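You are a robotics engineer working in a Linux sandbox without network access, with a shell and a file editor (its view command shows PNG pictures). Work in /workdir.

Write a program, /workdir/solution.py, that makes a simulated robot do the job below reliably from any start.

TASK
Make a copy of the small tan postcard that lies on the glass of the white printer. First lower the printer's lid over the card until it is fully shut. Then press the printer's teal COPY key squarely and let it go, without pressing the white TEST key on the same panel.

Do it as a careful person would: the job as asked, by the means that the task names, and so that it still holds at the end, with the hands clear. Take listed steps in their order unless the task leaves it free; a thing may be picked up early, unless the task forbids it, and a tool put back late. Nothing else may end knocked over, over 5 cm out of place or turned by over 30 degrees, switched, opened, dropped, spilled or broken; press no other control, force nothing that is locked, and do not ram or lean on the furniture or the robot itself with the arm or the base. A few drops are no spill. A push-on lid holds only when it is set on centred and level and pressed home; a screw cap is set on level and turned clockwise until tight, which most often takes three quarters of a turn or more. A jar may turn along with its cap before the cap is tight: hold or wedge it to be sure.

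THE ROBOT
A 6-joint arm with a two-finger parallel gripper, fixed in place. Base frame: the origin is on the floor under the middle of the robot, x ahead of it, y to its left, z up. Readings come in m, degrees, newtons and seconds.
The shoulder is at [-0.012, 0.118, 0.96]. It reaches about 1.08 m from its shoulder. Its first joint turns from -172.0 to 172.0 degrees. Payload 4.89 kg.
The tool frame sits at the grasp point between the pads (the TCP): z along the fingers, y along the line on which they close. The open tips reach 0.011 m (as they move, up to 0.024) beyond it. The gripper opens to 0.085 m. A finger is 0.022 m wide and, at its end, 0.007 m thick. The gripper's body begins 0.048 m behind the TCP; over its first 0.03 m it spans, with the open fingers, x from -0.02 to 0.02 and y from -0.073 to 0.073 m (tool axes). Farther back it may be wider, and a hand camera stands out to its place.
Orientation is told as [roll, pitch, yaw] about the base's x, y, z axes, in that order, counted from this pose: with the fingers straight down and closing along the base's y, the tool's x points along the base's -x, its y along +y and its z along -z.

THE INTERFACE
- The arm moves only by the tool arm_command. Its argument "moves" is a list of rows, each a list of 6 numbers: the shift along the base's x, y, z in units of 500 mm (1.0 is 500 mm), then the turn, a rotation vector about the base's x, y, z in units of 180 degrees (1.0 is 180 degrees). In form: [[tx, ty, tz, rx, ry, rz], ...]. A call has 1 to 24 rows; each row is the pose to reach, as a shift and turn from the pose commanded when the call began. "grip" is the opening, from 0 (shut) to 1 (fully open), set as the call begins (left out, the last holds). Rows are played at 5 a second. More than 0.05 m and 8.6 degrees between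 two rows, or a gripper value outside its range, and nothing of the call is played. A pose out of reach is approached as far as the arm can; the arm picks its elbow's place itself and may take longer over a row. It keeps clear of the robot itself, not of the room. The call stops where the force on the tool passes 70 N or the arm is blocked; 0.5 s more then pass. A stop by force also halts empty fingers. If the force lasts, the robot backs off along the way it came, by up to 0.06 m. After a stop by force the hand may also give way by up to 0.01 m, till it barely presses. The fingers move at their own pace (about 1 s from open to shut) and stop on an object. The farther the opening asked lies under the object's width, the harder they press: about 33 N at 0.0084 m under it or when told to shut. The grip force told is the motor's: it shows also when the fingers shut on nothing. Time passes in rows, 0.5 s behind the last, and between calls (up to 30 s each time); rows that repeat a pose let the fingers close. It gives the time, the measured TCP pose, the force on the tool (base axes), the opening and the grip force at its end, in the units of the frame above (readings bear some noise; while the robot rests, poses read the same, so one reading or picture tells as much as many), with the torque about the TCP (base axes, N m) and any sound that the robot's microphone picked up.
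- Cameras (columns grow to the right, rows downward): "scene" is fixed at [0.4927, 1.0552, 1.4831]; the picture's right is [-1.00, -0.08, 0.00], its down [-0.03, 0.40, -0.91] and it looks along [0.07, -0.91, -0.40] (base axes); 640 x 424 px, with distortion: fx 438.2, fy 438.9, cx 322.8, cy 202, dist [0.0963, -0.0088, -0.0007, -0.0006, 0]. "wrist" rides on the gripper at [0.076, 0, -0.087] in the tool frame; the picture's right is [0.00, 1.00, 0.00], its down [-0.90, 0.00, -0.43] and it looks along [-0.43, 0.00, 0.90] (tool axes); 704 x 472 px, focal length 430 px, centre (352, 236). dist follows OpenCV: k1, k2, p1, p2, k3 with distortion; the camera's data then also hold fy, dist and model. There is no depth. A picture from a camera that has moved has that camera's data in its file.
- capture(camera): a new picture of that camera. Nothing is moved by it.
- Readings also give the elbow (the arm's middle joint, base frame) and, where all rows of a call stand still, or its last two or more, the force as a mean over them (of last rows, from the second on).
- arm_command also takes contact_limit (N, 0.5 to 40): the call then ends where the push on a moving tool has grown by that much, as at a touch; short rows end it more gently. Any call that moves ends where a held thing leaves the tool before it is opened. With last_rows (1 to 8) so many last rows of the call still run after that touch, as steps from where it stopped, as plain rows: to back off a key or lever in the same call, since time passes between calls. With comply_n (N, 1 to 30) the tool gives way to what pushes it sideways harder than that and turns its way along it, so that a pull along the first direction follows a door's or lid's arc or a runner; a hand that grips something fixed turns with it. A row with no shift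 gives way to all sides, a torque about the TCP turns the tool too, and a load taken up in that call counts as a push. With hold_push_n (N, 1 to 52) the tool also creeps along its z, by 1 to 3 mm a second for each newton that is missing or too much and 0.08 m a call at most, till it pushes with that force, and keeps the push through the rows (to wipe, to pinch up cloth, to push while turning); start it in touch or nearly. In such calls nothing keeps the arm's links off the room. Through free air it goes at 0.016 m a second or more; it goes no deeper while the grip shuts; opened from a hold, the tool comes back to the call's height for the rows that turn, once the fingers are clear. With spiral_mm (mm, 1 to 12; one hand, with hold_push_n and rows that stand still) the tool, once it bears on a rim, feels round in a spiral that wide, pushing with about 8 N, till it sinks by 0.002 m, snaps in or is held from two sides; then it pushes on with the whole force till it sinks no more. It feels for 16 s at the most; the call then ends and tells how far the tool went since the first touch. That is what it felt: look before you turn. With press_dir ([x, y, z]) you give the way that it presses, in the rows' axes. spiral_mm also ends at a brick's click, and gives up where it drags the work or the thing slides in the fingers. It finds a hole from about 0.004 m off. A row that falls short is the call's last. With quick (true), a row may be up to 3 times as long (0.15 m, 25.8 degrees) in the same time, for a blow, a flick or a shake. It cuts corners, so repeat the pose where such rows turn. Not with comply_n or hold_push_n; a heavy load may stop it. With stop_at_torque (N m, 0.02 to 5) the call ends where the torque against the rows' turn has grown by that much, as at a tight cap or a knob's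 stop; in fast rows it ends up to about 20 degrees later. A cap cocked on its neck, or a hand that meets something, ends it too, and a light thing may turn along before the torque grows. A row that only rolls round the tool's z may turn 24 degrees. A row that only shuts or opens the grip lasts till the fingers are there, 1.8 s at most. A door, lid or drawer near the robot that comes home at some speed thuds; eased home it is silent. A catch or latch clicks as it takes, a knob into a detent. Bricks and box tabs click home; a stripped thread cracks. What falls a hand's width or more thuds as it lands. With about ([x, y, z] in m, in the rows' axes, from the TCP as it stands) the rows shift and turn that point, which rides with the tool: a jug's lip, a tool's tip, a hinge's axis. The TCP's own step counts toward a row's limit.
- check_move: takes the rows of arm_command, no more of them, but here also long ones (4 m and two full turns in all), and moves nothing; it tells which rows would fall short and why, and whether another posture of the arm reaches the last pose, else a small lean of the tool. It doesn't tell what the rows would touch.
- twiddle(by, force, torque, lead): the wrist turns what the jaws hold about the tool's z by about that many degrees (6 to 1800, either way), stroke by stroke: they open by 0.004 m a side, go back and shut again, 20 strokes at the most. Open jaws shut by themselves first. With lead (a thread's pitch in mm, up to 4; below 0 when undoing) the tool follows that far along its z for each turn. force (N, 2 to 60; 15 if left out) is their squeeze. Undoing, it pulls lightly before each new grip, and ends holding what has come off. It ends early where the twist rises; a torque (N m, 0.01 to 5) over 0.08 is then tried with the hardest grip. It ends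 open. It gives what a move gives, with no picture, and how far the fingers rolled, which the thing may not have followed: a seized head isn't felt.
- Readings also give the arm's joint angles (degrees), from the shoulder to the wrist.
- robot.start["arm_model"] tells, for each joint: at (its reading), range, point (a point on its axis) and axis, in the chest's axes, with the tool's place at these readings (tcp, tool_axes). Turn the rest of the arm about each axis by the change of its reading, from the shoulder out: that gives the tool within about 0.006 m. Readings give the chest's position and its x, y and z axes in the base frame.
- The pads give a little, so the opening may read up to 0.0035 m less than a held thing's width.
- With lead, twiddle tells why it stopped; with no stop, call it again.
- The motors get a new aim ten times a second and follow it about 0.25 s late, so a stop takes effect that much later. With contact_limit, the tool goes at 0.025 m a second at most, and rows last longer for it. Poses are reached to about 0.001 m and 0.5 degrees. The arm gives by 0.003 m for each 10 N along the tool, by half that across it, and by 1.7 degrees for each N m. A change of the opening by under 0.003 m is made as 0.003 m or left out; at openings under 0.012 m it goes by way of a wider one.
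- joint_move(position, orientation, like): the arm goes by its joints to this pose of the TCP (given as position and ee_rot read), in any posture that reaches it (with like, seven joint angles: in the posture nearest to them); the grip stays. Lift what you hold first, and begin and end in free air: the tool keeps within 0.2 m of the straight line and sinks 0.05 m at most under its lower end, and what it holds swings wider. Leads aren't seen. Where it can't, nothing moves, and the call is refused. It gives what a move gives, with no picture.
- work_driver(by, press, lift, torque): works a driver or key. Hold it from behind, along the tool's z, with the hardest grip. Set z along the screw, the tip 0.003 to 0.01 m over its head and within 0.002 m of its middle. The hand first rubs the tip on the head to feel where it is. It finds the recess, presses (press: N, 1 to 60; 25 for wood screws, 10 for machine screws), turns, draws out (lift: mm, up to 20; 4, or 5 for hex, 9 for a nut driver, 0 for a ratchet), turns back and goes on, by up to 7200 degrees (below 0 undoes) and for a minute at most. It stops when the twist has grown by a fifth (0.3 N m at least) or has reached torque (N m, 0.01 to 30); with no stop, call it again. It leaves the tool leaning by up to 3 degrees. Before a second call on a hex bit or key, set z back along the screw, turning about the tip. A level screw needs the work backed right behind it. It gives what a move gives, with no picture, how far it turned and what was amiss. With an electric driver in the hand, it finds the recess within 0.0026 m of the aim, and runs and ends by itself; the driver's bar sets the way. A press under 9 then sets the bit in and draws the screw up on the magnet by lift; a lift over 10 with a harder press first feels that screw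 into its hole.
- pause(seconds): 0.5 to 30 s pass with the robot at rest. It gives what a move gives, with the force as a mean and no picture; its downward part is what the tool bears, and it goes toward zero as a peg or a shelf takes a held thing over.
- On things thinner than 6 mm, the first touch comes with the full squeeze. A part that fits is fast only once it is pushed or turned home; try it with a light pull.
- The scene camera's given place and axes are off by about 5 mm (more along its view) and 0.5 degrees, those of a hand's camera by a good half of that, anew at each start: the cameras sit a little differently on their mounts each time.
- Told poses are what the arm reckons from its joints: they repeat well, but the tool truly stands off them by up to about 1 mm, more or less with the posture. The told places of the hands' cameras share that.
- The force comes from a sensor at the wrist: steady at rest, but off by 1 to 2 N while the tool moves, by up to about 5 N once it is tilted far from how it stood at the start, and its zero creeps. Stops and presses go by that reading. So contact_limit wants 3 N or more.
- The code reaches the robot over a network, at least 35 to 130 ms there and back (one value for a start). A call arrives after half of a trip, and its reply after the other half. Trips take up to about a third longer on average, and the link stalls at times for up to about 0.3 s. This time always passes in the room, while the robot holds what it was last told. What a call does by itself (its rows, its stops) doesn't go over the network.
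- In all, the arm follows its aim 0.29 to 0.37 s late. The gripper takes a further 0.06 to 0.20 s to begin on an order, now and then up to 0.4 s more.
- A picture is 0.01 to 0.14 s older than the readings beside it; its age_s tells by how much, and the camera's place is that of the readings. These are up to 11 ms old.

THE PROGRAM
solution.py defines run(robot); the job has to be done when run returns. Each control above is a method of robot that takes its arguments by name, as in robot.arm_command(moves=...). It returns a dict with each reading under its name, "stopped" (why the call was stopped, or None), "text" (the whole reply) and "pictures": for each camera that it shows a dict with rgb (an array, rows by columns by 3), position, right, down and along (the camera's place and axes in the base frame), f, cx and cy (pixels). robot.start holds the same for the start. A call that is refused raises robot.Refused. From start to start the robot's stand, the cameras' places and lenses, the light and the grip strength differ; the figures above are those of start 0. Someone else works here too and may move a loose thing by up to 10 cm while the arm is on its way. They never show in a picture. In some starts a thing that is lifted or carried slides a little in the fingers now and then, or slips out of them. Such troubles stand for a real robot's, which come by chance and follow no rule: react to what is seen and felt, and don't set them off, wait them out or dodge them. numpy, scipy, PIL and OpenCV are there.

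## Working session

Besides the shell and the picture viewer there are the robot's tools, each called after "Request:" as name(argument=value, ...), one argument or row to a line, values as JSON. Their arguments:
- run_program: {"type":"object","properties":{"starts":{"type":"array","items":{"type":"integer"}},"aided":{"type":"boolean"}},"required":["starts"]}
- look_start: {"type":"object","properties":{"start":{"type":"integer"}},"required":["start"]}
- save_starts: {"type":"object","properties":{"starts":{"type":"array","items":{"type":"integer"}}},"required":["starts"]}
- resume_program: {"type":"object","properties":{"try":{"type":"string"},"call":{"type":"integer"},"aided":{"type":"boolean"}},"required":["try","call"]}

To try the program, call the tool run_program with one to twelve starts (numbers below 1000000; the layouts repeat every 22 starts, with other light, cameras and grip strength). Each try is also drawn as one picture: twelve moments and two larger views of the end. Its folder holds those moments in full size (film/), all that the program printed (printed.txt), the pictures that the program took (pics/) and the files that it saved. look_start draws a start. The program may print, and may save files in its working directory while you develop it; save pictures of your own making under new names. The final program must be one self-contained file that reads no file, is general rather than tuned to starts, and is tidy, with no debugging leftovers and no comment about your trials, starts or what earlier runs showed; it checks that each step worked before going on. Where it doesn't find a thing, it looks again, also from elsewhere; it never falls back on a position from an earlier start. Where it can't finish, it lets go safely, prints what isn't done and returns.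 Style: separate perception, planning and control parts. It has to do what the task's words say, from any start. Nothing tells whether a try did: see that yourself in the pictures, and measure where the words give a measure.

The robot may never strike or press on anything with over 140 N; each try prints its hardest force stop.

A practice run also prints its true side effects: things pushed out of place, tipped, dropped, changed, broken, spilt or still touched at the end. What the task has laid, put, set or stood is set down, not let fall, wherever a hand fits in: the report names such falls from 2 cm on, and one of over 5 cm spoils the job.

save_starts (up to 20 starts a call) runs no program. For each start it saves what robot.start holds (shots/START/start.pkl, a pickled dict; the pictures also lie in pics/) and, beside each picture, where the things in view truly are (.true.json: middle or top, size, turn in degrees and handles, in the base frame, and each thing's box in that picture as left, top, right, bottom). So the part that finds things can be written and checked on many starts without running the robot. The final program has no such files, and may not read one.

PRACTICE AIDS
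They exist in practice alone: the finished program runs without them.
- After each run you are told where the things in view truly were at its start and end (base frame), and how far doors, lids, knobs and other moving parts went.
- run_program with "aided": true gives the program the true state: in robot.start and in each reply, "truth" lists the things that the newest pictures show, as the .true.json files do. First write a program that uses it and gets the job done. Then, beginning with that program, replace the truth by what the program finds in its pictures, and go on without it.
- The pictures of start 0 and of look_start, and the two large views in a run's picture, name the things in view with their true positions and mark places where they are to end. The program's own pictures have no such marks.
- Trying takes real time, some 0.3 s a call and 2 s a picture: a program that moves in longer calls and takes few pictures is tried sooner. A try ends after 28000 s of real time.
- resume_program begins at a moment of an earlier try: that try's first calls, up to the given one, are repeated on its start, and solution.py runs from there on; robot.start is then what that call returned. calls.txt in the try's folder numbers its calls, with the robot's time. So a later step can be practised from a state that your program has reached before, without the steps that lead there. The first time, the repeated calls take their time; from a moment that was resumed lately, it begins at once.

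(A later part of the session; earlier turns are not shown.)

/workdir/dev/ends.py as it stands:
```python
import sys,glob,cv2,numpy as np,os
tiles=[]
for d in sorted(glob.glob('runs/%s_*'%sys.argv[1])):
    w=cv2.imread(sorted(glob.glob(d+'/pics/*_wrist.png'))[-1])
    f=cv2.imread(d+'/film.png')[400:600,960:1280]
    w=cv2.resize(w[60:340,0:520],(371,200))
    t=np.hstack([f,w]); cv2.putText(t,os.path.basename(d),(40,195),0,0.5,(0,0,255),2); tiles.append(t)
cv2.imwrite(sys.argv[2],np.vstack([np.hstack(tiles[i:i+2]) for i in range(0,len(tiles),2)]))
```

```bash
cd /workdir && cp main.py solution.py && wc -l solution.py && cat solution.py
```

```text
681 solution.py
"""Copy the postcard on a printer's glass: lower the lid, press it home, press COPY once.

The printer is located by its dark glass. The lid is guided down between the open
fingers and pressed home with the shut fingertips, which then press the teal key.
Lengths are in metres, angles in degrees, forces in newtons.
"""
from dataclasses import dataclass, replace

import cv2
import numpy as np
from scipy.optimize import least_squares
from scipy.spatial.transform import Rotation

UP = np.array([0.0, 0.0, 1.0])

# The gripper.
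FULL_OPENING = 0.085
TIP_REACH = 0.024                        # of the shut fingertips beyond the TCP
WRIST_DEPTH = 0.24                       # of the wrist's joints behind the TCP
FINGERS_DOWN = np.diag([-1.0, 1.0, -1.0])

# The build of this kind of printer, relative to its glass.
GLASS_SIZE = np.array([0.29, 0.215])     # only scales a first, single view
HINGE_BEHIND_GLASS = 0.02
HINGE_ABOVE_GLASS = 0.009
LID_THICKNESS = 0.012
PANEL_WIDTH = 0.09


class Unfinished(Exception):
    """A step of the job could not be done."""


def unit(vector):
    return vector / np.linalg.norm(vector, axis=-1, keepdims=True)


@dataclass(frozen=True)
class Pose:
    """A place and three axes (the matrix's columns)."""
    position: np.ndarray
    axes: np.ndarray

    def shifted(self, shift):
        return Pose(self.position + shift, self.axes)

    def turned(self, axis, degrees):
        turn = Rotation.from_rotvec(np.asarray(axis) * degrees, degrees=True)
        return Pose(self.position, turn.as_matrix() @ self.axes)


@dataclass(frozen=True)
class Printer:
    """The glass's frame: x towards the key panel, y towards the front, z up."""
    centre: np.ndarray
    yaw: float
    size: np.ndarray

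    @property
    def axes(self):
        return Rotation.from_euler("z", self.yaw, degrees=True).as_matrix()

    @property
    def corners(self):
        signs = np.array([[1, 1], [-1, 1], [-1, -1], [1, -1]])
        return self.place(*(signs * self.size / 2).T)

    def place(self, x, y, z=0.0):
        """Base-frame points from coordinates in the glass's frame."""
        return self.centre + np.stack(np.broadcast_arrays(x, y, z), axis=-1) @ self.axes.T

    def lid_place(self, x, radius, angle):
        """Base-frame points in the mid-plane of the lid when it is open by the angle."""
        angle = np.radians(angle)
        return self.place(x, radius * np.cos(angle) - self.size[1] / 2 - HINGE_BEHIND_GLASS,
                          radius * np.sin(angle) + HINGE_ABOVE_GLASS)


@dataclass(frozen=True)
class Lid:
    angle: float
    length: float


# ---------------------------------------------------------------------------- perception

class View:
    """A picture with its camera's geometry and a mask of what the hand leaves free."""

    def __init__(self, picture, blockers=()):
        self.rgb = np.asarray(picture["rgb"], np.float32)
        self.grey = self.rgb.mean(axis=2)
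        self.origin = np.asarray(picture["position"], float)
        self.axes = np.array([picture[key] for key in ("right", "down", "along")], float)
        self.focal = picture["f"]
        self.matrix = np.array([[self.focal, 0, picture["cx"]],
                                [0, picture.get("fy", self.focal), picture["cy"]],
                                [0, 0, 1]], float)
        self.dist = np.asarray(picture.get("dist", np.zeros(5)), float)
        self.free = np.ones_like(self.grey)
        for corners in blockers:
            cv2.fillConvexPoly(self.free, cv2.convexHull(self.project(corners).astype(np.int32)), 0)

    def project(self, points):
        local = (points.reshape(-1, 3) - self.origin) @ self.axes.T
        pixels = cv2.projectPoints(local, np.zeros(3), np.zeros(3), self.matrix, self.dist)[0]
        pixels[local[:, 2] <= 0] = -1
        return pixels.reshape(points.shape[:-1] + (2,))

    def rays(self, pixels):
        flat = cv2.undistortPoints(pixels.reshape(-1, 1, 2), self.matrix, self.dist)[:, 0]
        return unit(np.c_[flat, np.ones(len(flat))] @ self.axes)

    def colours(self, points):
        """The colours at a grid of points, and which of the points are in sight."""
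        pixels = self.project(points)
        return sample(self.rgb, pixels), sample(self.free, pixels) > 0.99


def sample(image, pixels):
    """Interpolate an image at a grid of pixel positions; zero outside of it."""
    flat = pixels.reshape(-1, pixels.shape[-2], 2).astype(np.float32)
    values = cv2.remap(image, flat, None, cv2.INTER_LINEAR)
    return values.reshape(pixels.shape[:-1] + image.shape[2:])


class TopView:
    """A view resampled onto the plane of the glass, with the printer's white scaled to 1."""
    CELL = 0.001

    def __init__(self, view, printer):
        half = printer.size / 2 + [PANEL_WIDTH, 0.04]
        self.x, self.y = np.meshgrid(*(np.arange(-h, h, self.CELL) for h in half))
        rgb, self.seen = view.colours(printer.place(self.x, self.y))
        self.on_glass = (abs(self.x) < printer.size[0] / 2) & (abs(self.y) < printer.size[1] / 2)
        body = rgb[self.seen & ~self.on_glass]
        white = np.percentile(body, 70, axis=0) if len(body) else np.full(3, 255.0)
        self.rgb = rgb / np.maximum(white, 1)
        self.grey = self.rgb.mean(axis=2)

    def patches(self, mask):
        """The mask's blobs as (corners of the enclosing box, its sides, the filled blob)."""
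        mask = cv2.morphologyEx((mask & self.seen).astype(np.uint8), cv2.MORPH_OPEN, np.ones((2, 2)))
        mask = cv2.morphologyEx(mask, cv2.MORPH_CLOSE, np.ones((5, 5)), anchor=(2, 2))
        for outline in cv2.findContours(mask, cv2.RETR_EXTERNAL, cv2.CHAIN_APPROX_SIMPLE)[0]:
            box = cv2.minAreaRect(outline)
            sides = np.sort(box[1]) * self.CELL
            if sides[0] > 0.01 and cv2.contourArea(outline) > 0.6 * np.prod(box[1]):
                filled = cv2.drawContours(np.zeros_like(mask), [outline], 0, 1, cv2.FILLED)
                yield cv2.boxPoints(box) * self.CELL + [self.x[0, 0], self.y[0, 0]], sides, filled


def find_key(view, printer):
    """Where the teal key beside the glass appears on the glass's plane (x, y), or None."""
    top = TopView(view, printer)
    red, green, blue = np.moveaxis(top.rgb, -1, 0)
    teal = (np.minimum(green, blue) - red > 0.2 * green) & (green > 0.25) & (green > 0.8 * blue)
    for corners, sides, blob in top.patches(teal & (abs(top.x) > printer.size[0] / 2)):
        ring = cv2.dilate(blob, np.ones((9, 9))) > blob
        if sides[1] < 0.05 and top.seen[ring].all() and np.median(top.grey[ring]) > 0.45:
            return corners.mean(axis=0)
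    return None


def find_card(view, printer):
    """The corners (x, y in the glass's frame) of the tan card, or None."""
    top = TopView(view, printer)
    red, green, blue = np.moveaxis(top.rgb, -1, 0)
    tan = (np.minimum(red, green) - blue > 0.12 * green) & (green > 0.4) & (green > 0.75 * red)
    cards = [(top.on_glass[blob > 0].sum(), corners) for corners, sides, blob in top.patches(tan)
             if sides[0] > 0.04 and sides[1] < 0.17 and top.on_glass[blob > 0].any()]
    return max(cards, key=lambda card: card[0])[1] if cards else None


def card_is_on_glass(view, printer):
    card = find_card(view, printer)
    return card is not None and (abs(card) < printer.size / 2 + 0.004).all()


def key_is_in_place(view, printer, key):
    spot = find_key(view, printer)
    return spot is not None and np.linalg.norm((printer.place(*spot) - key)[:2]) < 0.015


def edge_plane(view, start, end, inside):
    """The normal of the plane through the camera and a straight dark-to-light edge, or None."""
    outward = unit(end - start)[::-1] * [1, -1]
    outward *= np.sign(outward @ (start - inside))
    offsets = np.arange(-5, 5.01, 0.25)
    stations = start + np.linspace(0.08, 0.92, 40)[:, None] * (end - start)
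    profiles = sample(view.grey, stations[:, None] + offsets[:, None] * outward)
    slopes = profiles[:, 4:] - profiles[:, :-4]
    peaks = slopes.max(axis=1)
    sharp = peaks > max(8, np.median(peaks) / 2)
    if sharp.sum() < 20:
        return None
    weights = np.maximum(slopes - peaks[:, None] / 2, 0)[sharp]
    rays = view.rays(stations[sharp] + (weights @ offsets[2:-2] / weights.sum(axis=1))[:, None] * outward)
    on_line = np.ones(len(rays), bool)
    for _ in range(3):
        normal = np.linalg.svd(rays[on_line])[2][-1]
        misses = abs(rays @ normal) * view.focal
        on_line = misses < max(0.4, 2.5 * np.median(misses))
    return normal if (misses < 1).sum() >= 20 else None


def dark_quadrangles(view):
    """The rays to the corners of each dark, straight-edged quadrangle in a view."""
    smooth = cv2.GaussianBlur(view.grey, (0, 0), 0.8)
    white = np.percentile(smooth, 90)
    for share in (0.55, 0.45, 0.65, 0.35, 0.75):
        dark = cv2.morphologyEx((smooth < share * white).astype(np.uint8), cv2.MORPH_OPEN, np.ones((3, 3)))
        for outline in cv2.findContours(dark, cv2.RETR_LIST, cv2.CHAIN_APPROX_SIMPLE)[0]:
            hull, area = cv2.convexHull(outline), cv2.contourArea(outline)
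            if area < 800 or len(hull) < 4:
                continue
            quad = cv2.approxPolyN(hull, 4).reshape(-1, 2).astype(float)
            if len(quad) != 4 or area < 0.7 * cv2.contourArea(quad.astype(np.float32)):
                continue
            planes = [edge_plane(view, quad[i - 1], quad[i], quad.mean(axis=0)) for i in range(4)]
            if all(plane is not None for plane in planes):
                rays = unit(np.cross(planes, np.roll(planes, 1, axis=0)))
                yield rays * np.sign(rays @ view.axes[2])[:, None]


def level_rectangle(origin, rays):
    """The level rectangle of a glass's area and shape whose corners lie on the rays, or None."""
    if (rays[:, 2] > -0.1).any():
        return None
    corners = rays / -rays[:, 2:]
    sides = corners - np.roll(corners, 1, axis=0)
    long, short = sorted([(sides[0] - sides[2]) / 2, (sides[1] - sides[3]) / 2], key=np.linalg.norm)[::-1]
    size = np.linalg.norm([long, short], axis=1)
    skew = max(abs(unit(long) @ unit(short)), np.linalg.norm(sides[0] + sides[2]) / size[0])
    if skew > 0.1 or not 1.2 < size[0] / size[1] < 1.55:
        return None
    scale = np.sqrt(GLASS_SIZE.prod() / size.prod())
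    return Printer(origin + scale * corners.mean(axis=0), np.degrees(np.arctan2(long[1], long[0])), scale * size)


@dataclass(frozen=True)
class Sighting:
    """The printer as judged from one view, with the rays to its glass's corners."""
    view: View
    printer: Printer
    rays: np.ndarray


def sight_printer(view):
    """Find a dark level rectangle with a teal key beside it; None if there is none."""
    for rays in dark_quadrangles(view):
        printer = level_rectangle(view.origin, rays)
        key = None if printer is None else find_key(view, printer)
        if key is not None:
            if key[0] < 0:
                printer = replace(printer, yaw=printer.yaw + 180)
            order = np.argmax(unit(printer.corners - view.origin) @ rays.T, axis=1)
            return Sighting(view, printer, rays[order])
    return None


def triangulate_printer(sightings):
    """Fit the glass's place, turn and size to sightings from several places; None if they disagree."""
    def misses(values):
        corners = Printer(values[:3], values[3], values[4:]).corners
        return np.concatenate([(unit(corners - s.view.origin) - s.rays).ravel() for s in sightings])

    guess = sightings[0].printer
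    fit = least_squares(misses, [*guess.centre, guess.yaw, *guess.size])
    return Printer(fit.x[:3], fit.x[3], fit.x[4:]) if abs(fit.fun).max() < 0.015 else None


def triangulate_key(views, printer):
    """The base-frame point nearest to the views' rays to the teal key, or None."""
    spots = [find_key(view, printer) for view in views]
    if any(spot is None for spot in spots):
        return None
    rays = [unit(printer.place(*spot) - view.origin) for view, spot in zip(views, spots)]
    across = [np.eye(3) - np.outer(ray, ray) for ray in rays]
    key = np.linalg.solve(sum(across), sum(a @ view.origin for a, view in zip(across, views)))
    return key if abs(key[2] - printer.centre[2]) < 0.02 else None


def edge_evidence(views, lines):
    """How clearly (0 to 1) the views show an edge along each line of points."""
    total, count = 0.0, 0.0
    for view in views:
        smooth = cv2.GaussianBlur(view.rgb, (0, 0), 1.2)
        pixels = view.project(lines)
        across = 2 * unit(pixels[..., -1:, :] - pixels[..., :1, :] + 1e-9)[..., ::-1] * [1, -1]
        seen = np.minimum(sample(view.free, pixels + across), sample(view.free, pixels - across)) > 0.99
        step = np.linalg.norm(sample(smooth, pixels + across) - sample(smooth, pixels - across), axis=-1)
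        total = total + (seen * step / (step + 8)).sum(axis=-1)
        count = count + seen.sum(axis=-1)
    return total / np.maximum(count, 0.6 * len(views) * lines.shape[-2])


def measure_lid(views, printer):
    """The angle and length that best fit the lid's free edge and sides to the views, or None."""
    angles = np.arange(45, 115, 1.0)[:, None, None]
    half_width, depth = printer.size[0] / 2, printer.size[1] + HINGE_BEHIND_GLASS
    lengths = depth + np.arange(0, 0.06, 0.002)
    widths = half_width + np.arange(0, 0.04, 0.002)[:, None]
    along = np.linspace(0.15, 0.95, 24) * depth
    free_edge = edge_evidence(views, printer.lid_place(np.linspace(-1, 1, 24) * half_width, lengths[:, None], angles))
    sides = [edge_evidence(views, printer.lid_place(sign * widths, along, angles)).max(axis=1) for sign in (1, -1)]
    scores = (2 * free_edge.max(axis=1) + sum(sides)) / 4
    best = scores.argmax()
    if scores[best] < 0.4:
        return None
    return Lid(float(angles[best, 0, 0]), float(lengths[free_edge[best].argmax()]))


def glass_is_covered(view, printer):
    """Whether something white hides the rear half of the glass."""
    top = TopView(view, printer)
    rear = top.seen & top.on_glass & (top.y < 0)
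    return rear.any() and np.mean(top.rgb[rear].min(axis=1) > 0.5) > 0.7


def digit_strokes(top):
    """The dark strokes that are too long to be lamps, and all that lies near anything dark."""
    ground = cv2.morphologyEx(top.grey, cv2.MORPH_CLOSE, np.ones((7, 7)))
    _, labels, boxes, _ = cv2.connectedComponentsWithStats((top.grey < 0.6 * ground).astype(np.uint8))
    long = boxes[:, [cv2.CC_STAT_WIDTH, cv2.CC_STAT_HEIGHT]].max(axis=1) * top.CELL > 0.01
    near_dark = cv2.dilate((top.grey < 0.75 * ground).astype(np.uint8), np.ones((3, 3))) > 0
    return long[labels] & (labels > 0), near_dark


def counter_changed(before, after, printer, key):
    """Whether the copy counter, in line behind the key, differs between two views from one place."""
    old, new = TopView(before, printer), TopView(after, printer)
    key_x, key_y, _ = (key - printer.centre) @ printer.axes
    strip = old.seen & new.seen & (abs(old.x - key_x) < 0.014) & (old.y < key_y - 0.02)
< truncated lines 337-345 >
...lid's edge rides loosely between the fingers
GUIDE_DEPTH = 0.015       # of the TCP within the lid's edge
GUIDE_CLEARANCE = 0.06    # of the TCP beyond the lid's edge, when the fingers are off it
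HANDOVER_ANGLE = 30       # below it, the fingertips push the lid from above
CATCH_ANGLE = 5.5         # below it, the catch may take hold and the tool only creeps
HOVER_CLEARANCE = 0.04    # of the fingertips above the shut lid, while the key is looked at


def frame(z, y):
    """Right-handed axes with this z, and with y as near to the given one as can be."""
    z = unit(z)
    y = unit(y - (y @ z) * z)
    return np.column_stack([np.cross(y, z), y, z])


def arc_angles(first, last, step=2.5):
    return np.linspace(first, last, int(abs(last - first) / step) + 2)


def search_poses(start):
    """Poses that raise the hand and swing its camera about the wrist, ending upright again."""
    wrist = start.position - WRIST_DEPTH * start.axes[:, 2] + 0.08 * UP
    outward = start.turned(start.axes[:, 1], -20)
    looks = [outward.turned(UP, yaw) for yaw in (0, 45, 90, -45, -90)] + [start]
    return [Pose(wrist + WRIST_DEPTH * look.axes[:, 2], look.axes) for look in looks]


def survey_pose(printer, eye, mount):
    """The tool pose whose camera looks from the eye point at the glass and the open lid."""
    position = printer.place(*eye)
    axes = frame(printer.place(0.03, -0.05, 0.11) - position, printer.axes[:, 0]) @ mount.axes.T
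    return Pose(position - axes @ mount.position, axes)


def guide_pose(printer, radius, angle):
    """The tool in the lid's plane, pointing at the hinge, with a finger on either face."""
    position = printer.lid_place(0.0, radius, angle)
    inward = printer.lid_place(0.0, 0.0, angle) - position
    return Pose(position, frame(inward, np.cross(printer.axes[:, 0], inward)))


def approach_pose(printer, lid):
    """Where the hand waits in front of the open lid, at a height that clears its edge."""
    return guide_pose(printer, lid.length + GUIDE_CLEARANCE, lid.angle).shifted(0.14 * printer.axes[:, 1])


def guide_arc(printer, radius, first, last):
    return [guide_pose(printer, radius, angle) for angle in arc_angles(first, last)]


def tip_pose(printer, point):
    """The tool straight down, with its shut fingertips at the point."""
    return Pose(point + TIP_REACH * UP, frame(-UP, printer.axes[:, 1]))


def lid_top_pose(printer, radius, angle):
    """The shut fingertips on the lid's upper face when it is open by the angle."""
    return tip_pose(printer, printer.lid_place(0.0, radius, angle) + LID_THICKNESS / 2 * UP)


def push_arc(printer, radius, first, last):
    return [lid_top_pose(printer, radius, angle) for angle in arc_angles(first, last)]


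def over_key_pose(printer, key, height):
    """The shut fingertips straight above the key, at this height over the floor."""
    return tip_pose(printer, np.array([key[0], key[1], height]))


def interpolate(start, poses, step, turn=7.0):
    """Poses along straight legs through the given ones, at most a step and a turn apart."""
    path = []
    for end in poses:
        shift = end.position - start.position
        spin = Rotation.from_matrix(end.axes @ start.axes.T).as_rotvec(degrees=True)
        count = int(max(np.linalg.norm(shift) / step, np.linalg.norm(spin) / turn)) + 1
        path += [start.shifted(shift * k / count).turned(spin, k / count) for k in range(1, count + 1)]
        start = end
    return path


# ------------------------------------------------------------------------------- control

class Arm:
    """Moves and pictures in terms of base-frame poses."""
    MAX_ROWS = 24
    NUDGE = 0.0015
    SEAT = 0.004

    def __init__(self, robot):
        self.robot = robot
        self._read(robot.start)
        camera = robot.start["pictures"]["wrist"]
        to_tool = self.pose.axes.T
        self.mount = Pose(to_tool @ (camera["position"] - self.pose.position),
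                          frame(to_tool @ camera["along"], to_tool @ camera["right"]))

    def _read(self, reply):
        turn = Rotation.from_euler("xyz", reply["ee_rot"], degrees=True).as_matrix()
        self.pose = Pose(np.array(reply["position"], float), turn @ FINGERS_DOWN)
        self.opening = reply["width"]
        self.reply = reply

    @staticmethod
    def _rows(start, poses):
        return [[*((pose.position - start.position) / 0.5).tolist(),
                 *(Rotation.from_matrix(pose.axes @ start.axes.T).as_rotvec() / np.pi).tolist()]
                for pose in poses]

    def _play(self, poses, step, **options):
        """Go through the poses; False if the robot was stopped on the way."""
        path = [self.pose] + interpolate(self.pose, poses, step)
        for first in range(0, len(path) - 1, self.MAX_ROWS):
            rows = self._rows(path[first], path[first + 1:first + 1 + self.MAX_ROWS])
            self._read(self.robot.arm_command(moves=rows, **options))
            if self.reply["stopped"]:
                return False
            if "out of reach" in self.reply["text"]:
                raise Unfinished("a pose is out of the arm's reach")
        return True

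    def reaches(self, *poses):
        return "would fall short" not in self.robot.check_move(moves=self._rows(self.pose, poses))["text"]

    def move(self, *poses, step=0.04):
        """Go through free air and make sure of the arrival."""
        for _ in range(3):
            if not self._play(poses, step):
                raise Unfinished(f"the arm was stopped ({self.reply['stopped']})")
            if np.linalg.norm(self.pose.position - poses[-1].position) < 0.0015:
                return
            poses = poses[-1:]
        raise Unfinished("the arm did not arrive where it was sent")

    def feel(self, *poses, limit, step=0.02):
        """Go slowly through the poses; True if a push of that many newtons ended the move."""
        return not self._play(poses, step, contact_limit=limit)

    def ease_home(self, limit, depth):
        """Nudge down until something clicks, and a little on to seat it; True if it clicked.

        The pace keeps a catch's snap soft. It gives up at the depth or at a push of the limit.
        """
        unloaded = self.reply["wrist_force"][2]
        for _ in range(round(depth / self.NUDGE)):
            free = self._play([self.pose.shifted(-self.NUDGE * UP)], step=0.0006)
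            if "click" in str(self.reply.get("heard")):
                self._play([self.pose.shifted(-self.SEAT * UP)], step=0.0011)
                return True
            if not free or self.reply["wrist_force"][2] - unloaded > limit:
                break
        return False

    def set_opening(self, opening):
        self._read(self.robot.arm_command(moves=[[0.0] * 6], grip=opening / FULL_OPENING))

    def wait(self, seconds):
        self._read(self.robot.pause(seconds=seconds))

    def roomier_roll(self):
        """The larger turn about the tool's z that the wrist allows, up to half a turn."""
        room = max(self.reply["joints allow a turn about the tool's z of"], key=abs)
        return float(np.clip(room, -180, 180))

    def look(self, camera="wrist"):
        return self.view(self.robot.capture(camera=camera), camera)

    def view(self, reply, camera):
        """A reply's picture; in the wrist camera's, the fingers are masked."""
        inner = self.opening / 2 - 0.004
        profile = [(inner, TIP_REACH), (inner + 0.02, TIP_REACH), (inner, -0.05), (0.075, -0.05), (0.075, -0.025)]
        fingers = [np.array([[x, side * y, z] for x in (-0.013, 0.013) for y, z in profile])
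                   @ self.pose.axes.T + self.pose.position for side in (1, -1)]
        return View(reply["pictures"][camera], fingers if camera == "wrist" else ())

    def back_away(self):
        """Draw the fingers out along their own line, which frees them from lid and key alike."""
        path = interpolate(self.pose, [self.pose.shifted(-0.06 * self.pose.axes[:, 2])], step=0.02)
        self._read(self.robot.arm_command(moves=self._rows(self.pose, path)))


# ------------------------------------------------------------------------------- the job

def search_printer(arm):
    """A first, rough sighting of the printer; the hand looks about if none is at hand."""
    def views():
        for camera in ("scene", "wrist"):
            yield arm.view(arm.robot.start, camera)
        for pose in search_poses(arm.pose):
            if arm.reaches(pose):
                arm.move(pose)
                yield arm.look("wrist")
                yield arm.look("scene")

    for view in views():
        sighting = sight_printer(view)
        if sighting is not None:
            return sighting.printer
    raise Unfinished("the printer was not found")


def survey(arm, rough):
    """Measure the printer, its lid and its key from two places in front of it."""
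    sightings = []
    for eye in SURVEY_EYES:
        pose = survey_pose(sightings[-1].printer if sightings else rough, eye, arm.mount)
        if not arm.reaches(pose):
            continue
        arm.move(pose)
        sighting = sight_printer(arm.look())
        if sighting is None:
            continue
        sightings = sightings[-1:] + [sighting]
        printer = triangulate_printer(sightings) if len(sightings) == 2 else None
        if printer is not None:
            views = [each.view for each in sightings]
            lid, key = measure_lid(views, printer), triangulate_key(views, printer)
            if lid is not None and key is not None:
                return printer, lid, key
    raise Unfinished("the printer's glass, lid and key could not be measured")


def ready_to_shut(arm, printer, lid, key):
    """A last look from near the lid, or else from elsewhere: is the printer unmoved, the card on its glass?"""
    for pose in [approach_pose(printer, lid)] + [survey_pose(printer, eye, arm.mount) for eye in SURVEY_EYES[:2]]:
        arm.move(pose)
        view = arm.look()
        if key_is_in_place(view, printer, key) and card_is_on_glass(view, printer):
            return True
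    return False


def guide_lid(arm, printer, lid):
    """Take the lid most of the way down between the fingers and end above it; True if it followed."""
    outside, inside = lid.length + GUIDE_CLEARANCE, lid.length - GUIDE_DEPTH
    arm.move(approach_pose(printer, lid), guide_pose(printer, outside, lid.angle))
    arm.set_opening(GUIDE_OPENING)
    if arm.feel(guide_pose(printer, inside, lid.angle), limit=5):
        arm.back_away()
        return False
    if arm.feel(*guide_arc(printer, inside, lid.angle, HANDOVER_ANGLE), limit=30):
        raise Unfinished("the lid resists being lowered")
    released = HANDOVER_ANGLE + 4
    arm.move(guide_pose(printer, inside, released), guide_pose(printer, outside, released), step=0.012)
    arm.move(guide_pose(printer, outside, 55), tip_pose(printer, printer.place(0.0, 0.03, 0.26)))
    return glass_is_covered(arm.look(), printer)


def lower_lid(arm, printer):
    """Lower the lid over the card, measuring anew after a miss; returns the printer, lid and key."""
    for _ in range(3):
        arm.set_opening(FULL_OPENING)
        printer, lid, key = survey(arm, printer)
        if not ready_to_shut(arm, printer, lid, key):
            trouble = "the card is not seen lying on the glass"
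        elif not guide_lid(arm, printer, lid):
            trouble = "the fingers did not catch the lid"
        else:
            return printer, lid, key
    raise Unfinished(trouble)


def lid_height(arm, printer, radius):
    """Feel the height of the lowered lid's top at this distance from the hinge."""
    shut = lid_top_pose(printer, radius, 0)
    arm.move(arm.pose.shifted(0.025 * UP), shut.shifted(0.02 * UP))
    if not arm.feel(shut.shifted(-0.012 * UP), limit=4, step=0.002):
        raise Unfinished("the lid was not felt over the glass")
    return arm.pose.position[2] - TIP_REACH


def latch_lid(arm, printer, lid):
    """Push the lid down and home until it lies level; returns the height of its top."""
    radius, clear = lid.length - 0.025, HANDOVER_ANGLE + 12
    arm.set_opening(0.0)
    arm.move(lid_top_pose(printer, radius, clear))
    arm.feel(*push_arc(printer, radius, clear, CATCH_ANGLE), limit=30)
    for force in (30, 45):
        arm.ease_home(limit=force, depth=0.055)
        rear, front = lid_height(arm, printer, radius / 3), lid_height(arm, printer, radius)
        if abs(front - rear) < 0.0025:
            return front
    raise Unfinished("the lid does not shut fully")


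def aim_at_key(arm, printer, key, lid_top):
    """Hover over the key and see it between the open fingers; returns its place and the hovering pose.

    Two views from opposite sides cancel the camera's offset on its mount.
    """
    for aside in (0.0, 0.015, -0.015):
        hover = over_key_pose(printer, key + aside * printer.axes[:, 1], lid_top + HOVER_CLEARANCE)
        arm.move(arm.pose.shifted((hover.position[2] - arm.pose.position[2]) * UP), hover)
        arm.set_opening(FULL_OPENING)
        roll = arm.roomier_roll()
        halfway, opposite = (hover.turned(hover.axes[:, 2], share * roll) for share in (0.5, 1.0))
        arm.move(halfway, opposite)
        views = [arm.look()]
        arm.move(halfway, hover)
        views.append(arm.look())
        found = triangulate_key(views, printer)
        if found is not None:
            return found, hover
    raise Unfinished("the COPY key was not seen from close by")


def press_copy(arm, printer, key, lid_top):
    """Press the key squarely, let it go and await the copy; again only if it neither clicked nor counted."""
    for force in (20, 40):
        key, hover = aim_at_key(arm, printer, key, lid_top)
        arm.set_opening(0.0)
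        before = arm.look()
        ready = over_key_pose(printer, key, max(key[2] + 0.006, lid_top - 0.003))
        arm.move(over_key_pose(printer, key, lid_top + 0.015), ready, step=0.01)
        clicked = arm.ease_home(limit=force, depth=0.045)
        arm.move(ready, hover, step=0.02)
        for _ in range(4):
            arm.wait(3)
            if counter_changed(before, arm.look(), printer, key):
                return
        if clicked:
            raise Unfinished("COPY clicked, but the counter was not seen to change")
    raise Unfinished("the COPY key does not respond")


def run(robot):
    arm = Arm(robot)
    to_do = ["shut the lid", "press COPY"]
    try:
        printer, lid, key = lower_lid(arm, search_printer(arm))
        lid_top = latch_lid(arm, printer, lid)
        to_do.pop(0)
        press_copy(arm, printer, key, lid_top)
        to_do.pop(0)
        arm.move(tip_pose(printer, printer.place(0.0, 0.15, 0.20)))
        print("Done: the lid is shut over the card and COPY was pressed once.")
    except (Unfinished, robot.Refused) as trouble:
        arm.back_away()
        print(f"Stopped: {trouble}. Not done: {', '.join(to_do) or 'parking the arm'}.")
```

Request:
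run_program(
  starts=[220000,220001,220002,220003,220004,220005,220006,220007,220008,220009,220010,220011],
  aided=false,
)

```text
start 220000: the program ran to its end; ended at 115 s after 66 calls; force stops 0; side effects: none; picture: runs/031_start220000/film.png
truly, at the start (base frame, m): printer lid middle [0.808, 0.171, 1.005], turned to 85.0 degrees (shut 0.0, open 85.0); printer copy key middle [0.806, 0.46, 0.868], slid to -0.0 (shut 0.0, open 0.002); printer test page key middle [0.834, 0.432, 0.868], slid to -0.0 (shut 0.0, open 0.002); scent diffuser power switch middle [0.192, -0.321, 1.172], slid to 0.0 (shut 0.0, open 0.012); diffuser dome middle [0.257, -0.394, 1.257], turned -135.0 degrees; scent diffuser middle [0.257, -0.394, 1.161], turned -135.0 degrees
truly, at the end (base frame, m): printer lid middle [0.724, 0.256, 0.875], turned to -0.0 degrees (shut 0.0, open 85.0); printer copy key middle [0.806, 0.46, 0.868], slid to -0.0 (shut 0.0, open 0.002); printer test page key middle [0.834, 0.432, 0.868], slid to -0.0 (shut 0.0, open 0.002); printer middle [0.776, 0.25, 0.835], turned -135.0 degrees; printer ink door middle [0.785, 0.474, 0.795], turned to 0.1 degrees (shut 0.0, open 70.0); printer paper stack middle [0.893, 0.133, 0.886], turned -135.0 degrees; phone charging pad cord middle [1.031, 0.233, 0.955]
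truly, parts that move: printer lid turns from 0 (shut) to 85 (open) degrees: 85 at the start, -0 to 85 on the way, -0 at the end; printer copy key slides from 0 (shut) to 2 (open) mm: -0 at the start, -0 to 2.5 on the way, -0 at the end; printer test page key slides from 0 (shut) to 2 (open) mm: -0 at the start, -0 to -0 on the way, -0 at the end; scent diffuser power switch slides from 0 (shut) to 12 (open) mm: 0 at the start, 0 to 0 on the way, 0 at the end; printer ink door turns from 0 (shut) to 70 (open) degrees: 0 at the start, 0 to 0.1 on the way, 0.1 at the end; upper filing drawer slides from 0 (shut) to 317 (open) mm: 0 at the start, 0 to 0 on the way, 0 at the end
Done: the lid is shut over the card and COPY was pressed once.

start 220001: the program ran to its end; ended at 118 s after 62 calls; force stops 0; side effects: none; picture: runs/031_start220001/film.png
truly, at the start (base frame, m): printer lid middle [0.773, 0.136, 1.005], turned to 85.0 degrees (shut 0.0, open 85.0); printer copy key middle [0.771, 0.425, 0.868], slid to -0.0 (shut 0.0, open 0.002); printer test page key middle [0.799, 0.396, 0.868], slid to -0.0 (shut 0.0, open 0.002)
truly, at the end (base frame, m): printer lid middle [0.689, 0.22, 0.875], turned to -0.0 degrees (shut 0.0, open 85.0); printer copy key middle [0.771, 0.425, 0.868], slid to -0.0 (shut 0.0, open 0.002); printer test page key middle [0.799, 0.396, 0.868], slid to -0.0 (shut 0.0, open 0.002); printer middle [0.74, 0.215, 0.835], turned -135.0 degrees; printer ink door middle [0.75, 0.439, 0.795], turned to 0.1 degrees (shut 0.0, open 70.0); printer paper stack middle [0.857, 0.098, 0.886], turned -135.0 degrees; phone charging pad cord middle [0.996, 0.198, 0.955]; phone charging pad plug middle [0.972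, 0.113, 1.166], turned -135.0 degrees
truly, parts that move: printer lid turns from 0 (shut) to 85 (open) degrees: 85 at the start, -0 to 85 on the way, -0 at the end; printer copy key slides from 0 (shut) to 2 (open) mm: -0 at the start, -0 to 2.5 on the way, -0 at the end; printer test page key slides from 0 (shut) to 2 (open) mm: -0 at the start, -0 to -0 on the way, -0 at the end; printer ink door turns from 0 (shut) to 70 (open) degrees: 0 at the start, 0 to 0.1 on the way, 0.1 at the end; upper filing drawer slides from 0 (shut) to 317 (open) mm: 0 at the start, 0 to 0 on the way, 0 at the end
Done: the lid is shut over the card and COPY was pressed once.

start 220002: the program ran to its end; ended at 123 s after 66 calls; force stops 0; side effects: none; picture: runs/031_start220002/film.png
truly, at the start (base frame, m): printer lid middle [0.808, 0.1, 1.005], turned to 85.0 degrees (shut 0.0, open 85.0); printer copy key middle [0.806, 0.389, 0.868], slid to -0.0 (shut 0.0, open 0.002); printer test page key middle [0.834, 0.361, 0.868], slid to -0.0 (shut 0.0, open 0.002)
truly, at the end (base frame, m): printer lid middle [0.724, 0.185, 0.875], turned to -0.0 degrees (shut 0.0, open 85.0); printer copy key middle [0.806, 0.389, 0.868], slid to -0.0 (shut 0.0, open 0.002); printer test page key middle [0.834, 0.361, 0.868], slid to -0.0 (shut 0.0, open 0.002); printer middle [0.776, 0.179, 0.835], turned -135.0 degrees; printer ink door middle [0.785, 0.403, 0.795], turned to 0.1 degrees (shut 0.0, open 70.0); printer paper stack middle [0.893, 0.062, 0.886], turned -135.0 degrees; phone charging pad cord middle [1.031, 0.163, 0.955]; phone charging pad plug middle [1.007, 0.078, 1.166], turned -135.0 degrees
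truly, parts that move: printer lid turns from 0 (shut) to 85 (open) degrees: 85 at the start, -0 to 85 on the way, -0 at the end; printer copy key slides from 0 (shut) to 2 (open) mm: -0 at the start, -0 to 2.5 on the way, -0 at the end; printer test page key slides from 0 (shut) to 2 (open) mm: -0 at the start, -0 to -0 on the way, -0 at the end; printer ink door turns from 0 (shut) to 70 (open) degrees: 0 at the start, 0 to 0.1 on the way, 0.1 at the end; upper filing drawer slides from 0 (shut) to 317 (open) mm: 0 at the start, 0 to 0 on the way, 0 at the end
Done: the lid is shut over the card and COPY was pressed once.

start 220003: the program ran to its end; ended at 125 s after 68 calls; force stops 0; side effects: none; picture: runs/031_start220003/film.png
truly, at the start (base frame, m): printer lid middle [0.808, 0.171, 1.005], turned to 85.0 degrees (shut 0.0, open 85.0); printer copy key middle [0.806, 0.46, 0.868], slid to -0.0 (shut 0.0, open 0.002); printer test page key middle [0.834, 0.432, 0.868], slid to -0.0 (shut 0.0, open 0.002)
truly, at the end (base frame, m): printer lid middle [0.724, 0.256, 0.875], turned to -0.0 degrees (shut 0.0, open 85.0); printer copy key middle [0.806, 0.46, 0.868], slid to -0.0 (shut 0.0, open 0.002); printer test page key middle [0.834, 0.432, 0.868], slid to -0.0 (shut 0.0, open 0.002); printer middle [0.776, 0.25, 0.835], turned -135.0 degrees; printer ink door middle [0.785, 0.474, 0.795], turned to 0.1 degrees (shut 0.0, open 70.0); printer paper stack middle [0.893, 0.133, 0.886], turned -135.0 degrees; phone charging pad plug middle [1.007, 0.149, 1.166], turned -135.0 degrees; phone charging pad cord middle [1.031, 0.233, 0.955]
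truly, parts that move: printer lid turns from 0 (shut) to 85 (open) degrees: 85 at the start, -0 to 85 on the way, -0 at the end; printer copy key slides from 0 (shut) to 2 (open) mm: -0 at the start, -0 to 2.5 on the way, -0 at the end; printer test page key slides from 0 (shut) to 2 (open) mm: -0 at the start, -0 to -0 on the way, -0 at the end; printer ink door turns from 0 (shut) to 70 (open) degrees: 0 at the start, 0 to 0.1 on the way, 0.1 at the end; upper filing drawer slides from 0 (shut) to 317 (open) mm: 0 at the start, 0 to 0 on the way, 0 at the end
Done: the lid is shut over the card and COPY was pressed once.

start 220004: the program ran to its end; ended at 120 s after 67 calls; force stops 0; side effects: none; picture: runs/031_start220004/film.png
truly, at the start (base frame, m): printer lid middle [0.773, 0.136, 1.005], turned to 85.0 degrees (shut 0.0, open 85.0); printer copy key middle [0.771, 0.425, 0.868], slid to -0.0 (shut 0.0, open 0.002); printer test page key middle [0.799, 0.396, 0.868], slid to -0.0 (shut 0.0, open 0.002)
truly, at the end (base frame, m): printer lid middle [0.689, 0.22, 0.875], turned to -0.0 degrees (shut 0.0, open 85.0); printer copy key middle [0.771, 0.425, 0.868], slid to -0.0 (shut 0.0, open 0.002); printer test page key middle [0.799, 0.396, 0.868], slid to -0.0 (shut 0.0, open 0.002); printer middle [0.74, 0.215, 0.835], turned -135.0 degrees; printer ink door middle [0.75, 0.439, 0.795], turned to 0.1 degrees (shut 0.0, open 70.0); printer paper stack middle [0.857, 0.098, 0.886], turned -135.0 degrees; phone charging pad cord middle [0.996, 0.198, 0.955]; phone charging pad plug middle [0.972, 0.113, 1.166], turned -135.0 degrees
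truly, parts that move: printer lid turns from 0 (shut) to 85 (open) degrees: 85 at the start, -0 to 85 on the way, -0 at the end; printer copy key slides from 0 (shut) to 2 (open) mm: -0 at the start, -0 to 2.5 on the way, -0 at the end; printer test page key slides from 0 (shut) to 2 (open) mm: -0 at the start, -0 to -0 on the way, -0 at the end; printer ink door turns from 0 (shut) to 70 (open) degrees: 0 at the start, 0 to 0.1 on the way, 0.1 at the end; upper filing drawer slides from 0 (shut) to 317 (open) mm: 0 at the start, 0 to 0 on the way, 0 at the end
Done: the lid is shut over the card and COPY was pressed once.

start 220005: the program ran to its end; ended at 120 s after 66 calls; force stops 0; side effects: none; picture: runs/031_start220005/film.png
truly, at the start (base frame, m): printer lid middle [0.808, 0.1, 1.005], turned to 85.0 degrees (shut 0.0, open 85.0); printer copy key middle [0.806, 0.389, 0.868], slid to -0.0 (shut 0.0, open 0.002); printer test page key middle [0.834, 0.361, 0.868], slid to -0.0 (shut 0.0, open 0.002)
truly, at the end (base frame, m): printer lid middle [0.724, 0.185, 0.875], turned to -0.0 degrees (shut 0.0, open 85.0); printer copy key middle [0.806, 0.389, 0.868], slid to -0.0 (shut 0.0, open 0.002); printer test page key middle [0.834, 0.361, 0.868], slid to -0.0 (shut 0.0, open 0.002); printer middle [0.776, 0.179, 0.835], turned -135.0 degrees; printer ink door middle [0.785, 0.403, 0.795], turned to 0.1 degrees (shut 0.0, open 70.0); printer paper stack middle [0.893, 0.062, 0.886], turned -135.0 degrees
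truly, parts that move: printer lid turns from 0 (shut) to 85 (open) degrees: 85 at the start, -0 to 85 on the way, -0 at the end; printer copy key slides from 0 (shut) to 2 (open) mm: -0 at the start, -0 to 2.5 on the way, -0 at the end; printer test page key slides from 0 (shut) to 2 (open) mm: -0 at the start, -0 to -0 on the way, -0 at the end; printer ink door turns from 0 (shut) to 70 (open) degrees: 0 at the start, 0 to 0.1 on the way, 0.1 at the end; upper filing drawer slides from 0 (shut) to 317 (open) mm: 0 at the start, 0 to 0 on the way, 0 at the end
Done: the lid is shut over the card and COPY was pressed once.

start 220006: the program ran to its end; ended at 115 s after 64 calls; force stops 0; side effects: none; picture: runs/031_start220006/film.png
truly, at the start (base frame, m): printer lid middle [0.808, 0.171, 1.005], turned to 85.0 degrees (shut 0.0, open 85.0); printer copy key middle [0.806, 0.46, 0.868], slid to -0.0 (shut 0.0, open 0.002); printer test page key middle [0.834, 0.432, 0.868], slid to -0.0 (shut 0.0, open 0.002); scent diffuser power switch middle [0.192, -0.321, 1.172], slid to 0.0 (shut 0.0, open 0.012)
truly, at the end (base frame, m): printer lid middle [0.724, 0.256, 0.875], turned to -0.0 degrees (shut 0.0, open 85.0); printer copy key middle [0.806, 0.46, 0.868], slid to -0.0 (shut 0.0, open 0.002); printer test page key middle [0.834, 0.432, 0.868], slid to -0.0 (shut 0.0, open 0.002); printer middle [0.776, 0.25, 0.835], turned -135.0 degrees; printer ink door middle [0.785, 0.474, 0.795], turned to 0.1 degrees (shut 0.0, open 70.0); printer paper stack middle [0.893, 0.133, 0.886], turned -135.0 degrees
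truly, parts that move: printer lid turns from 0 (shut) to 85 (open) degrees: 85 at the start, -0 to 85 on the way, -0 at the end; printer copy key slides from 0 (shut) to 2 (open) mm: -0 at the start, -0 to 2.5 on the way, -0 at the end; printer test page key slides from 0 (shut) to 2 (open) mm: -0 at the start, -0 to -0 on the way, -0 at the end; scent diffuser power switch slides from 0 (shut) to 12 (open) mm: 0 at the start, 0 to 0 on the way, 0 at the end; printer ink door turns from 0 (shut) to 70 (open) degrees: 0 at the start, 0 to 0.1 on the way, 0.1 at the end; upper filing drawer slides from 0 (shut) to 317 (open) mm: 0 at the start, 0 to 0 on the way, 0 at the end
Done: the lid is shut over the card and COPY was pressed once.

start 220007: the program ran to its end; ended at 118 s after 61 calls; force stops 0; side effects: none; picture: runs/031_start220007/film.png
truly, at the start (base frame, m): printer lid middle [0.773, 0.136, 1.005], turned to 85.0 degrees (shut 0.0, open 85.0); printer copy key middle [0.771, 0.425, 0.868], slid to -0.0 (shut 0.0, open 0.002); printer test page key middle [0.799, 0.396, 0.868], slid to -0.0 (shut 0.0, open 0.002)
truly, at the end (base frame, m): printer lid middle [0.689, 0.22, 0.875], turned to -0.0 degrees (shut 0.0, open 85.0); printer copy key middle [0.771, 0.425, 0.868], slid to -0.0 (shut 0.0, open 0.002); printer test page key middle [0.799, 0.396, 0.868], slid to -0.0 (shut 0.0, open 0.002); printer middle [0.74, 0.215, 0.835], turned -135.0 degrees; printer ink door middle [0.75, 0.439, 0.795], turned to 0.1 degrees (shut 0.0, open 70.0); printer paper stack middle [0.857, 0.098, 0.886], turned -135.0 degrees; phone charging pad cord middle [0.996, 0.198, 0.955]
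truly, parts that move: printer lid turns from 0 (shut) to 85 (open) degrees: 85 at the start, -0 to 85 on the way, -0 at the end; printer copy key slides from 0 (shut) to 2 (open) mm: -0 at the start, -0 to 2.5 on the way, -0 at the end; printer test page key slides from 0 (shut) to 2 (open) mm: -0 at the start, -0 to -0 on the way, -0 at the end; printer ink door turns from 0 (shut) to 70 (open) degrees: 0 at the start, 0 to 0.1 on the way, 0.1 at the end; upper filing drawer slides from 0 (shut) to 317 (open) mm: 0 at the start, 0 to 0 on the way, 0 at the end
Done: the lid is shut over the card and COPY was pressed once.

start 220008: the program ran to its end; ended at 114 s after 65 calls; force stops 0; side effects: none; picture: runs/031_start220008/film.png
truly, at the start (base frame, m): printer lid middle [0.808, 0.1, 1.005], turned to 85.0 degrees (shut 0.0, open 85.0); printer copy key middle [0.806, 0.389, 0.868], slid to -0.0 (shut 0.0, open 0.002); printer test page key middle [0.834, 0.361, 0.868], slid to -0.0 (shut 0.0, open 0.002)
truly, at the end (base frame, m): printer lid middle [0.724, 0.185, 0.875], turned to -0.0 degrees (shut 0.0, open 85.0); printer copy key middle [0.806, 0.389, 0.868], slid to -0.0 (shut 0.0, open 0.002); printer test page key middle [0.834, 0.361, 0.868], slid to -0.0 (shut 0.0, open 0.002); printer middle [0.776, 0.179, 0.835], turned -135.0 degrees; printer ink door middle [0.785, 0.403, 0.795], turned to 0.1 degrees (shut 0.0, open 70.0); printer paper stack middle [0.893, 0.062, 0.886], turned -135.0 degrees
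truly, parts that move: printer lid turns from 0 (shut) to 85 (open) degrees: 85 at the start, -0 to 85 on the way, -0 at the end; printer copy key slides from 0 (shut) to 2 (open) mm: -0 at the start, -0 to 2.5 on the way, -0 at the end; printer test page key slides from 0 (shut) to 2 (open) mm: -0 at the start, -0 to -0 on the way, -0 at the end; printer ink door turns from 0 (shut) to 70 (open) degrees: 0 at the start, 0 to 0.1 on the way, 0.1 at the end; upper filing drawer slides from 0 (shut) to 317 (open) mm: 0 at the start, 0 to 0 on the way, 0 at the end
Done: the lid is shut over the card and COPY was pressed once.

start 220009: the program ran to its end; ended at 122 s after 63 calls; force stops 0; side effects: none; picture: runs/031_start220009/film.png
truly, at the start (base frame, m): printer lid middle [0.808, 0.171, 1.005], turned to 85.0 degrees (shut 0.0, open 85.0); printer copy key middle [0.806, 0.46, 0.868], slid to -0.0 (shut 0.0, open 0.002); printer test page key middle [0.834, 0.432, 0.868], slid to -0.0 (shut 0.0, open 0.002); diffuser dome middle [0.257, -0.394, 1.257], turned -135.0 degrees; scent diffuser middle [0.257, -0.394, 1.161], turned -135.0 degrees; hook-over shelf light middle [0.458, -0.327, 1.686], turned -45.0 degrees
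truly, at the end (base frame, m): printer lid middle [0.724, 0.256, 0.875], turned to -0.0 degrees (shut 0.0, open 85.0); printer copy key middle [0.806, 0.46, 0.868], slid to -0.0 (shut 0.0, open 0.002); printer test page key middle [0.834, 0.432, 0.868], slid to -0.0 (shut 0.0, open 0.002); printer middle [0.776, 0.25, 0.835], turned -135.0 degrees; printer ink door middle [0.785, 0.474, 0.795], turned to 0.1 degrees (shut 0.0, open 70.0); printer paper stack middle [0.893, 0.133, 0.886], turned -135.0 degrees; phone charging pad cord middle [1.031, 0.233, 0.955]; phone charging pad plug middle [1.007, 0.149, 1.166], turned -135.0 degrees
truly, parts that move: printer lid turns from 0 (shut) to 85 (open) degrees: 85 at the start, -0 to 85 on the way, -0 at the end; printer copy key slides from 0 (shut) to 2 (open) mm: -0 at the start, -0 to 2.5 on the way, -0 at the end; printer test page key slides from 0 (shut) to 2 (open) mm: -0 at the start, -0 to -0 on the way, -0 at the end; printer ink door turns from 0 (shut) to 70 (open) degrees: 0 at the start, 0 to 0.1 on the way, 0.1 at the end; upper filing drawer slides from 0 (shut) to 317 (open) mm: 0 at the start, 0 to 0 on the way, 0 at the end
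Done: the lid is shut over the card and COPY was pressed once.

start 220010: the program ran to its end; ended at 116 s after 63 calls; force stops 0; side effects: none; picture: runs/031_start220010/film.png
truly, at the start (base frame, m): printer lid middle [0.773, 0.136, 1.005], turned to 85.0 degrees (shut 0.0, open 85.0); printer copy key middle [0.771, 0.425, 0.868], slid to -0.0 (shut 0.0, open 0.002); printer test page key middle [0.799, 0.396, 0.868], slid to -0.0 (shut 0.0, open 0.002)
truly, at the end (base frame, m): printer lid middle [0.689, 0.22, 0.875], turned to -0.0 degrees (shut 0.0, open 85.0); printer copy key middle [0.771, 0.425, 0.868], slid to -0.0 (shut 0.0, open 0.002); printer test page key middle [0.799, 0.396, 0.868], slid to -0.0 (shut 0.0, open 0.002); printer middle [0.74, 0.215, 0.835], turned -135.0 degrees; printer ink door middle [0.75, 0.439, 0.795], turned to 0.1 degrees (shut 0.0, open 70.0); printer paper stack middle [0.857, 0.098, 0.886], turned -135.0 degrees; phone charging pad cord middle [0.996, 0.198, 0.955]; phone charging pad plug middle [0.972, 0.113, 1.166], turned -135.0 degrees
truly, parts that move: printer lid turns from 0 (shut) to 85 (open) degrees: 85 at the start, -0 to 85 on the way, -0 at the end; printer copy key slides from 0 (shut) to 2 (open) mm: -0 at the start, -0 to 2.5 on the way, -0 at the end; printer test page key slides from 0 (shut) to 2 (open) mm: -0 at the start, -0 to -0 on the way, -0 at the end; printer ink door turns from 0 (shut) to 70 (open) degrees: 0 at the start, 0 to 0.1 on the way, 0.1 at the end; upper filing drawer slides from 0 (shut) to 317 (open) mm: 0 at the start, 0 to 0 on the way, 0 at the end
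Done: the lid is shut over the card and COPY was pressed once.

start 220011: the program ran to its end; ended at 116 s after 65 calls; force stops 0; side effects: none; picture: runs/031_start220011/film.png
truly, at the start (base frame, m): printer lid middle [0.808, 0.1, 1.005], turned to 85.0 degrees (shut 0.0, open 85.0); printer copy key middle [0.806, 0.389, 0.868], slid to -0.0 (shut 0.0, open 0.002); printer test page key middle [0.834, 0.361, 0.868], slid to -0.0 (shut 0.0, open 0.002)
truly, at the end (base frame, m): printer lid middle [0.724, 0.185, 0.875], turned to -0.0 degrees (shut 0.0, open 85.0); printer copy key middle [0.806, 0.389, 0.868], slid to -0.0 (shut 0.0, open 0.002); printer test page key middle [0.834, 0.361, 0.868], slid to -0.0 (shut 0.0, open 0.002); printer middle [0.776, 0.179, 0.835], turned -135.0 degrees; printer ink door middle [0.785, 0.403, 0.795], turned to 0.1 degrees (shut 0.0, open 70.0); printer paper stack middle [0.893, 0.062, 0.886], turned -135.0 degrees; phone charging pad cord middle [1.031, 0.163, 0.955]; phone charging pad plug middle [1.007, 0.078, 1.166], turned -135.0 degrees
truly, parts that move: printer lid turns from 0 (shut) to 85 (open) degrees: 85 at the start, -0 to 85 on the way, -0 at the end; printer copy key slides from 0 (shut) to 2 (open) mm: -0 at the start, -0 to 2.5 on the way, -0 at the end; printer test page key slides from 0 (shut) to 2 (open) mm: -0 at the start, -0 to -0 on the way, -0 at the end; printer ink door turns from 0 (shut) to 70 (open) degrees: 0 at the start, 0 to 0.1 on the way, 0.1 at the end; upper filing drawer slides from 0 (shut) to 317 (open) mm: 0 at the start, 0 to 0 on the way, 0 at the end
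Done: the lid is shut over the card and COPY was pressed once.
```

```bash
cd /workdir && python3 dev/ends.py 031 dev/out.png && ls -la dev/out.png
```

```text
-rw-r--r-- 1 agent agent 2367475 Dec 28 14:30 dev/out.png
```

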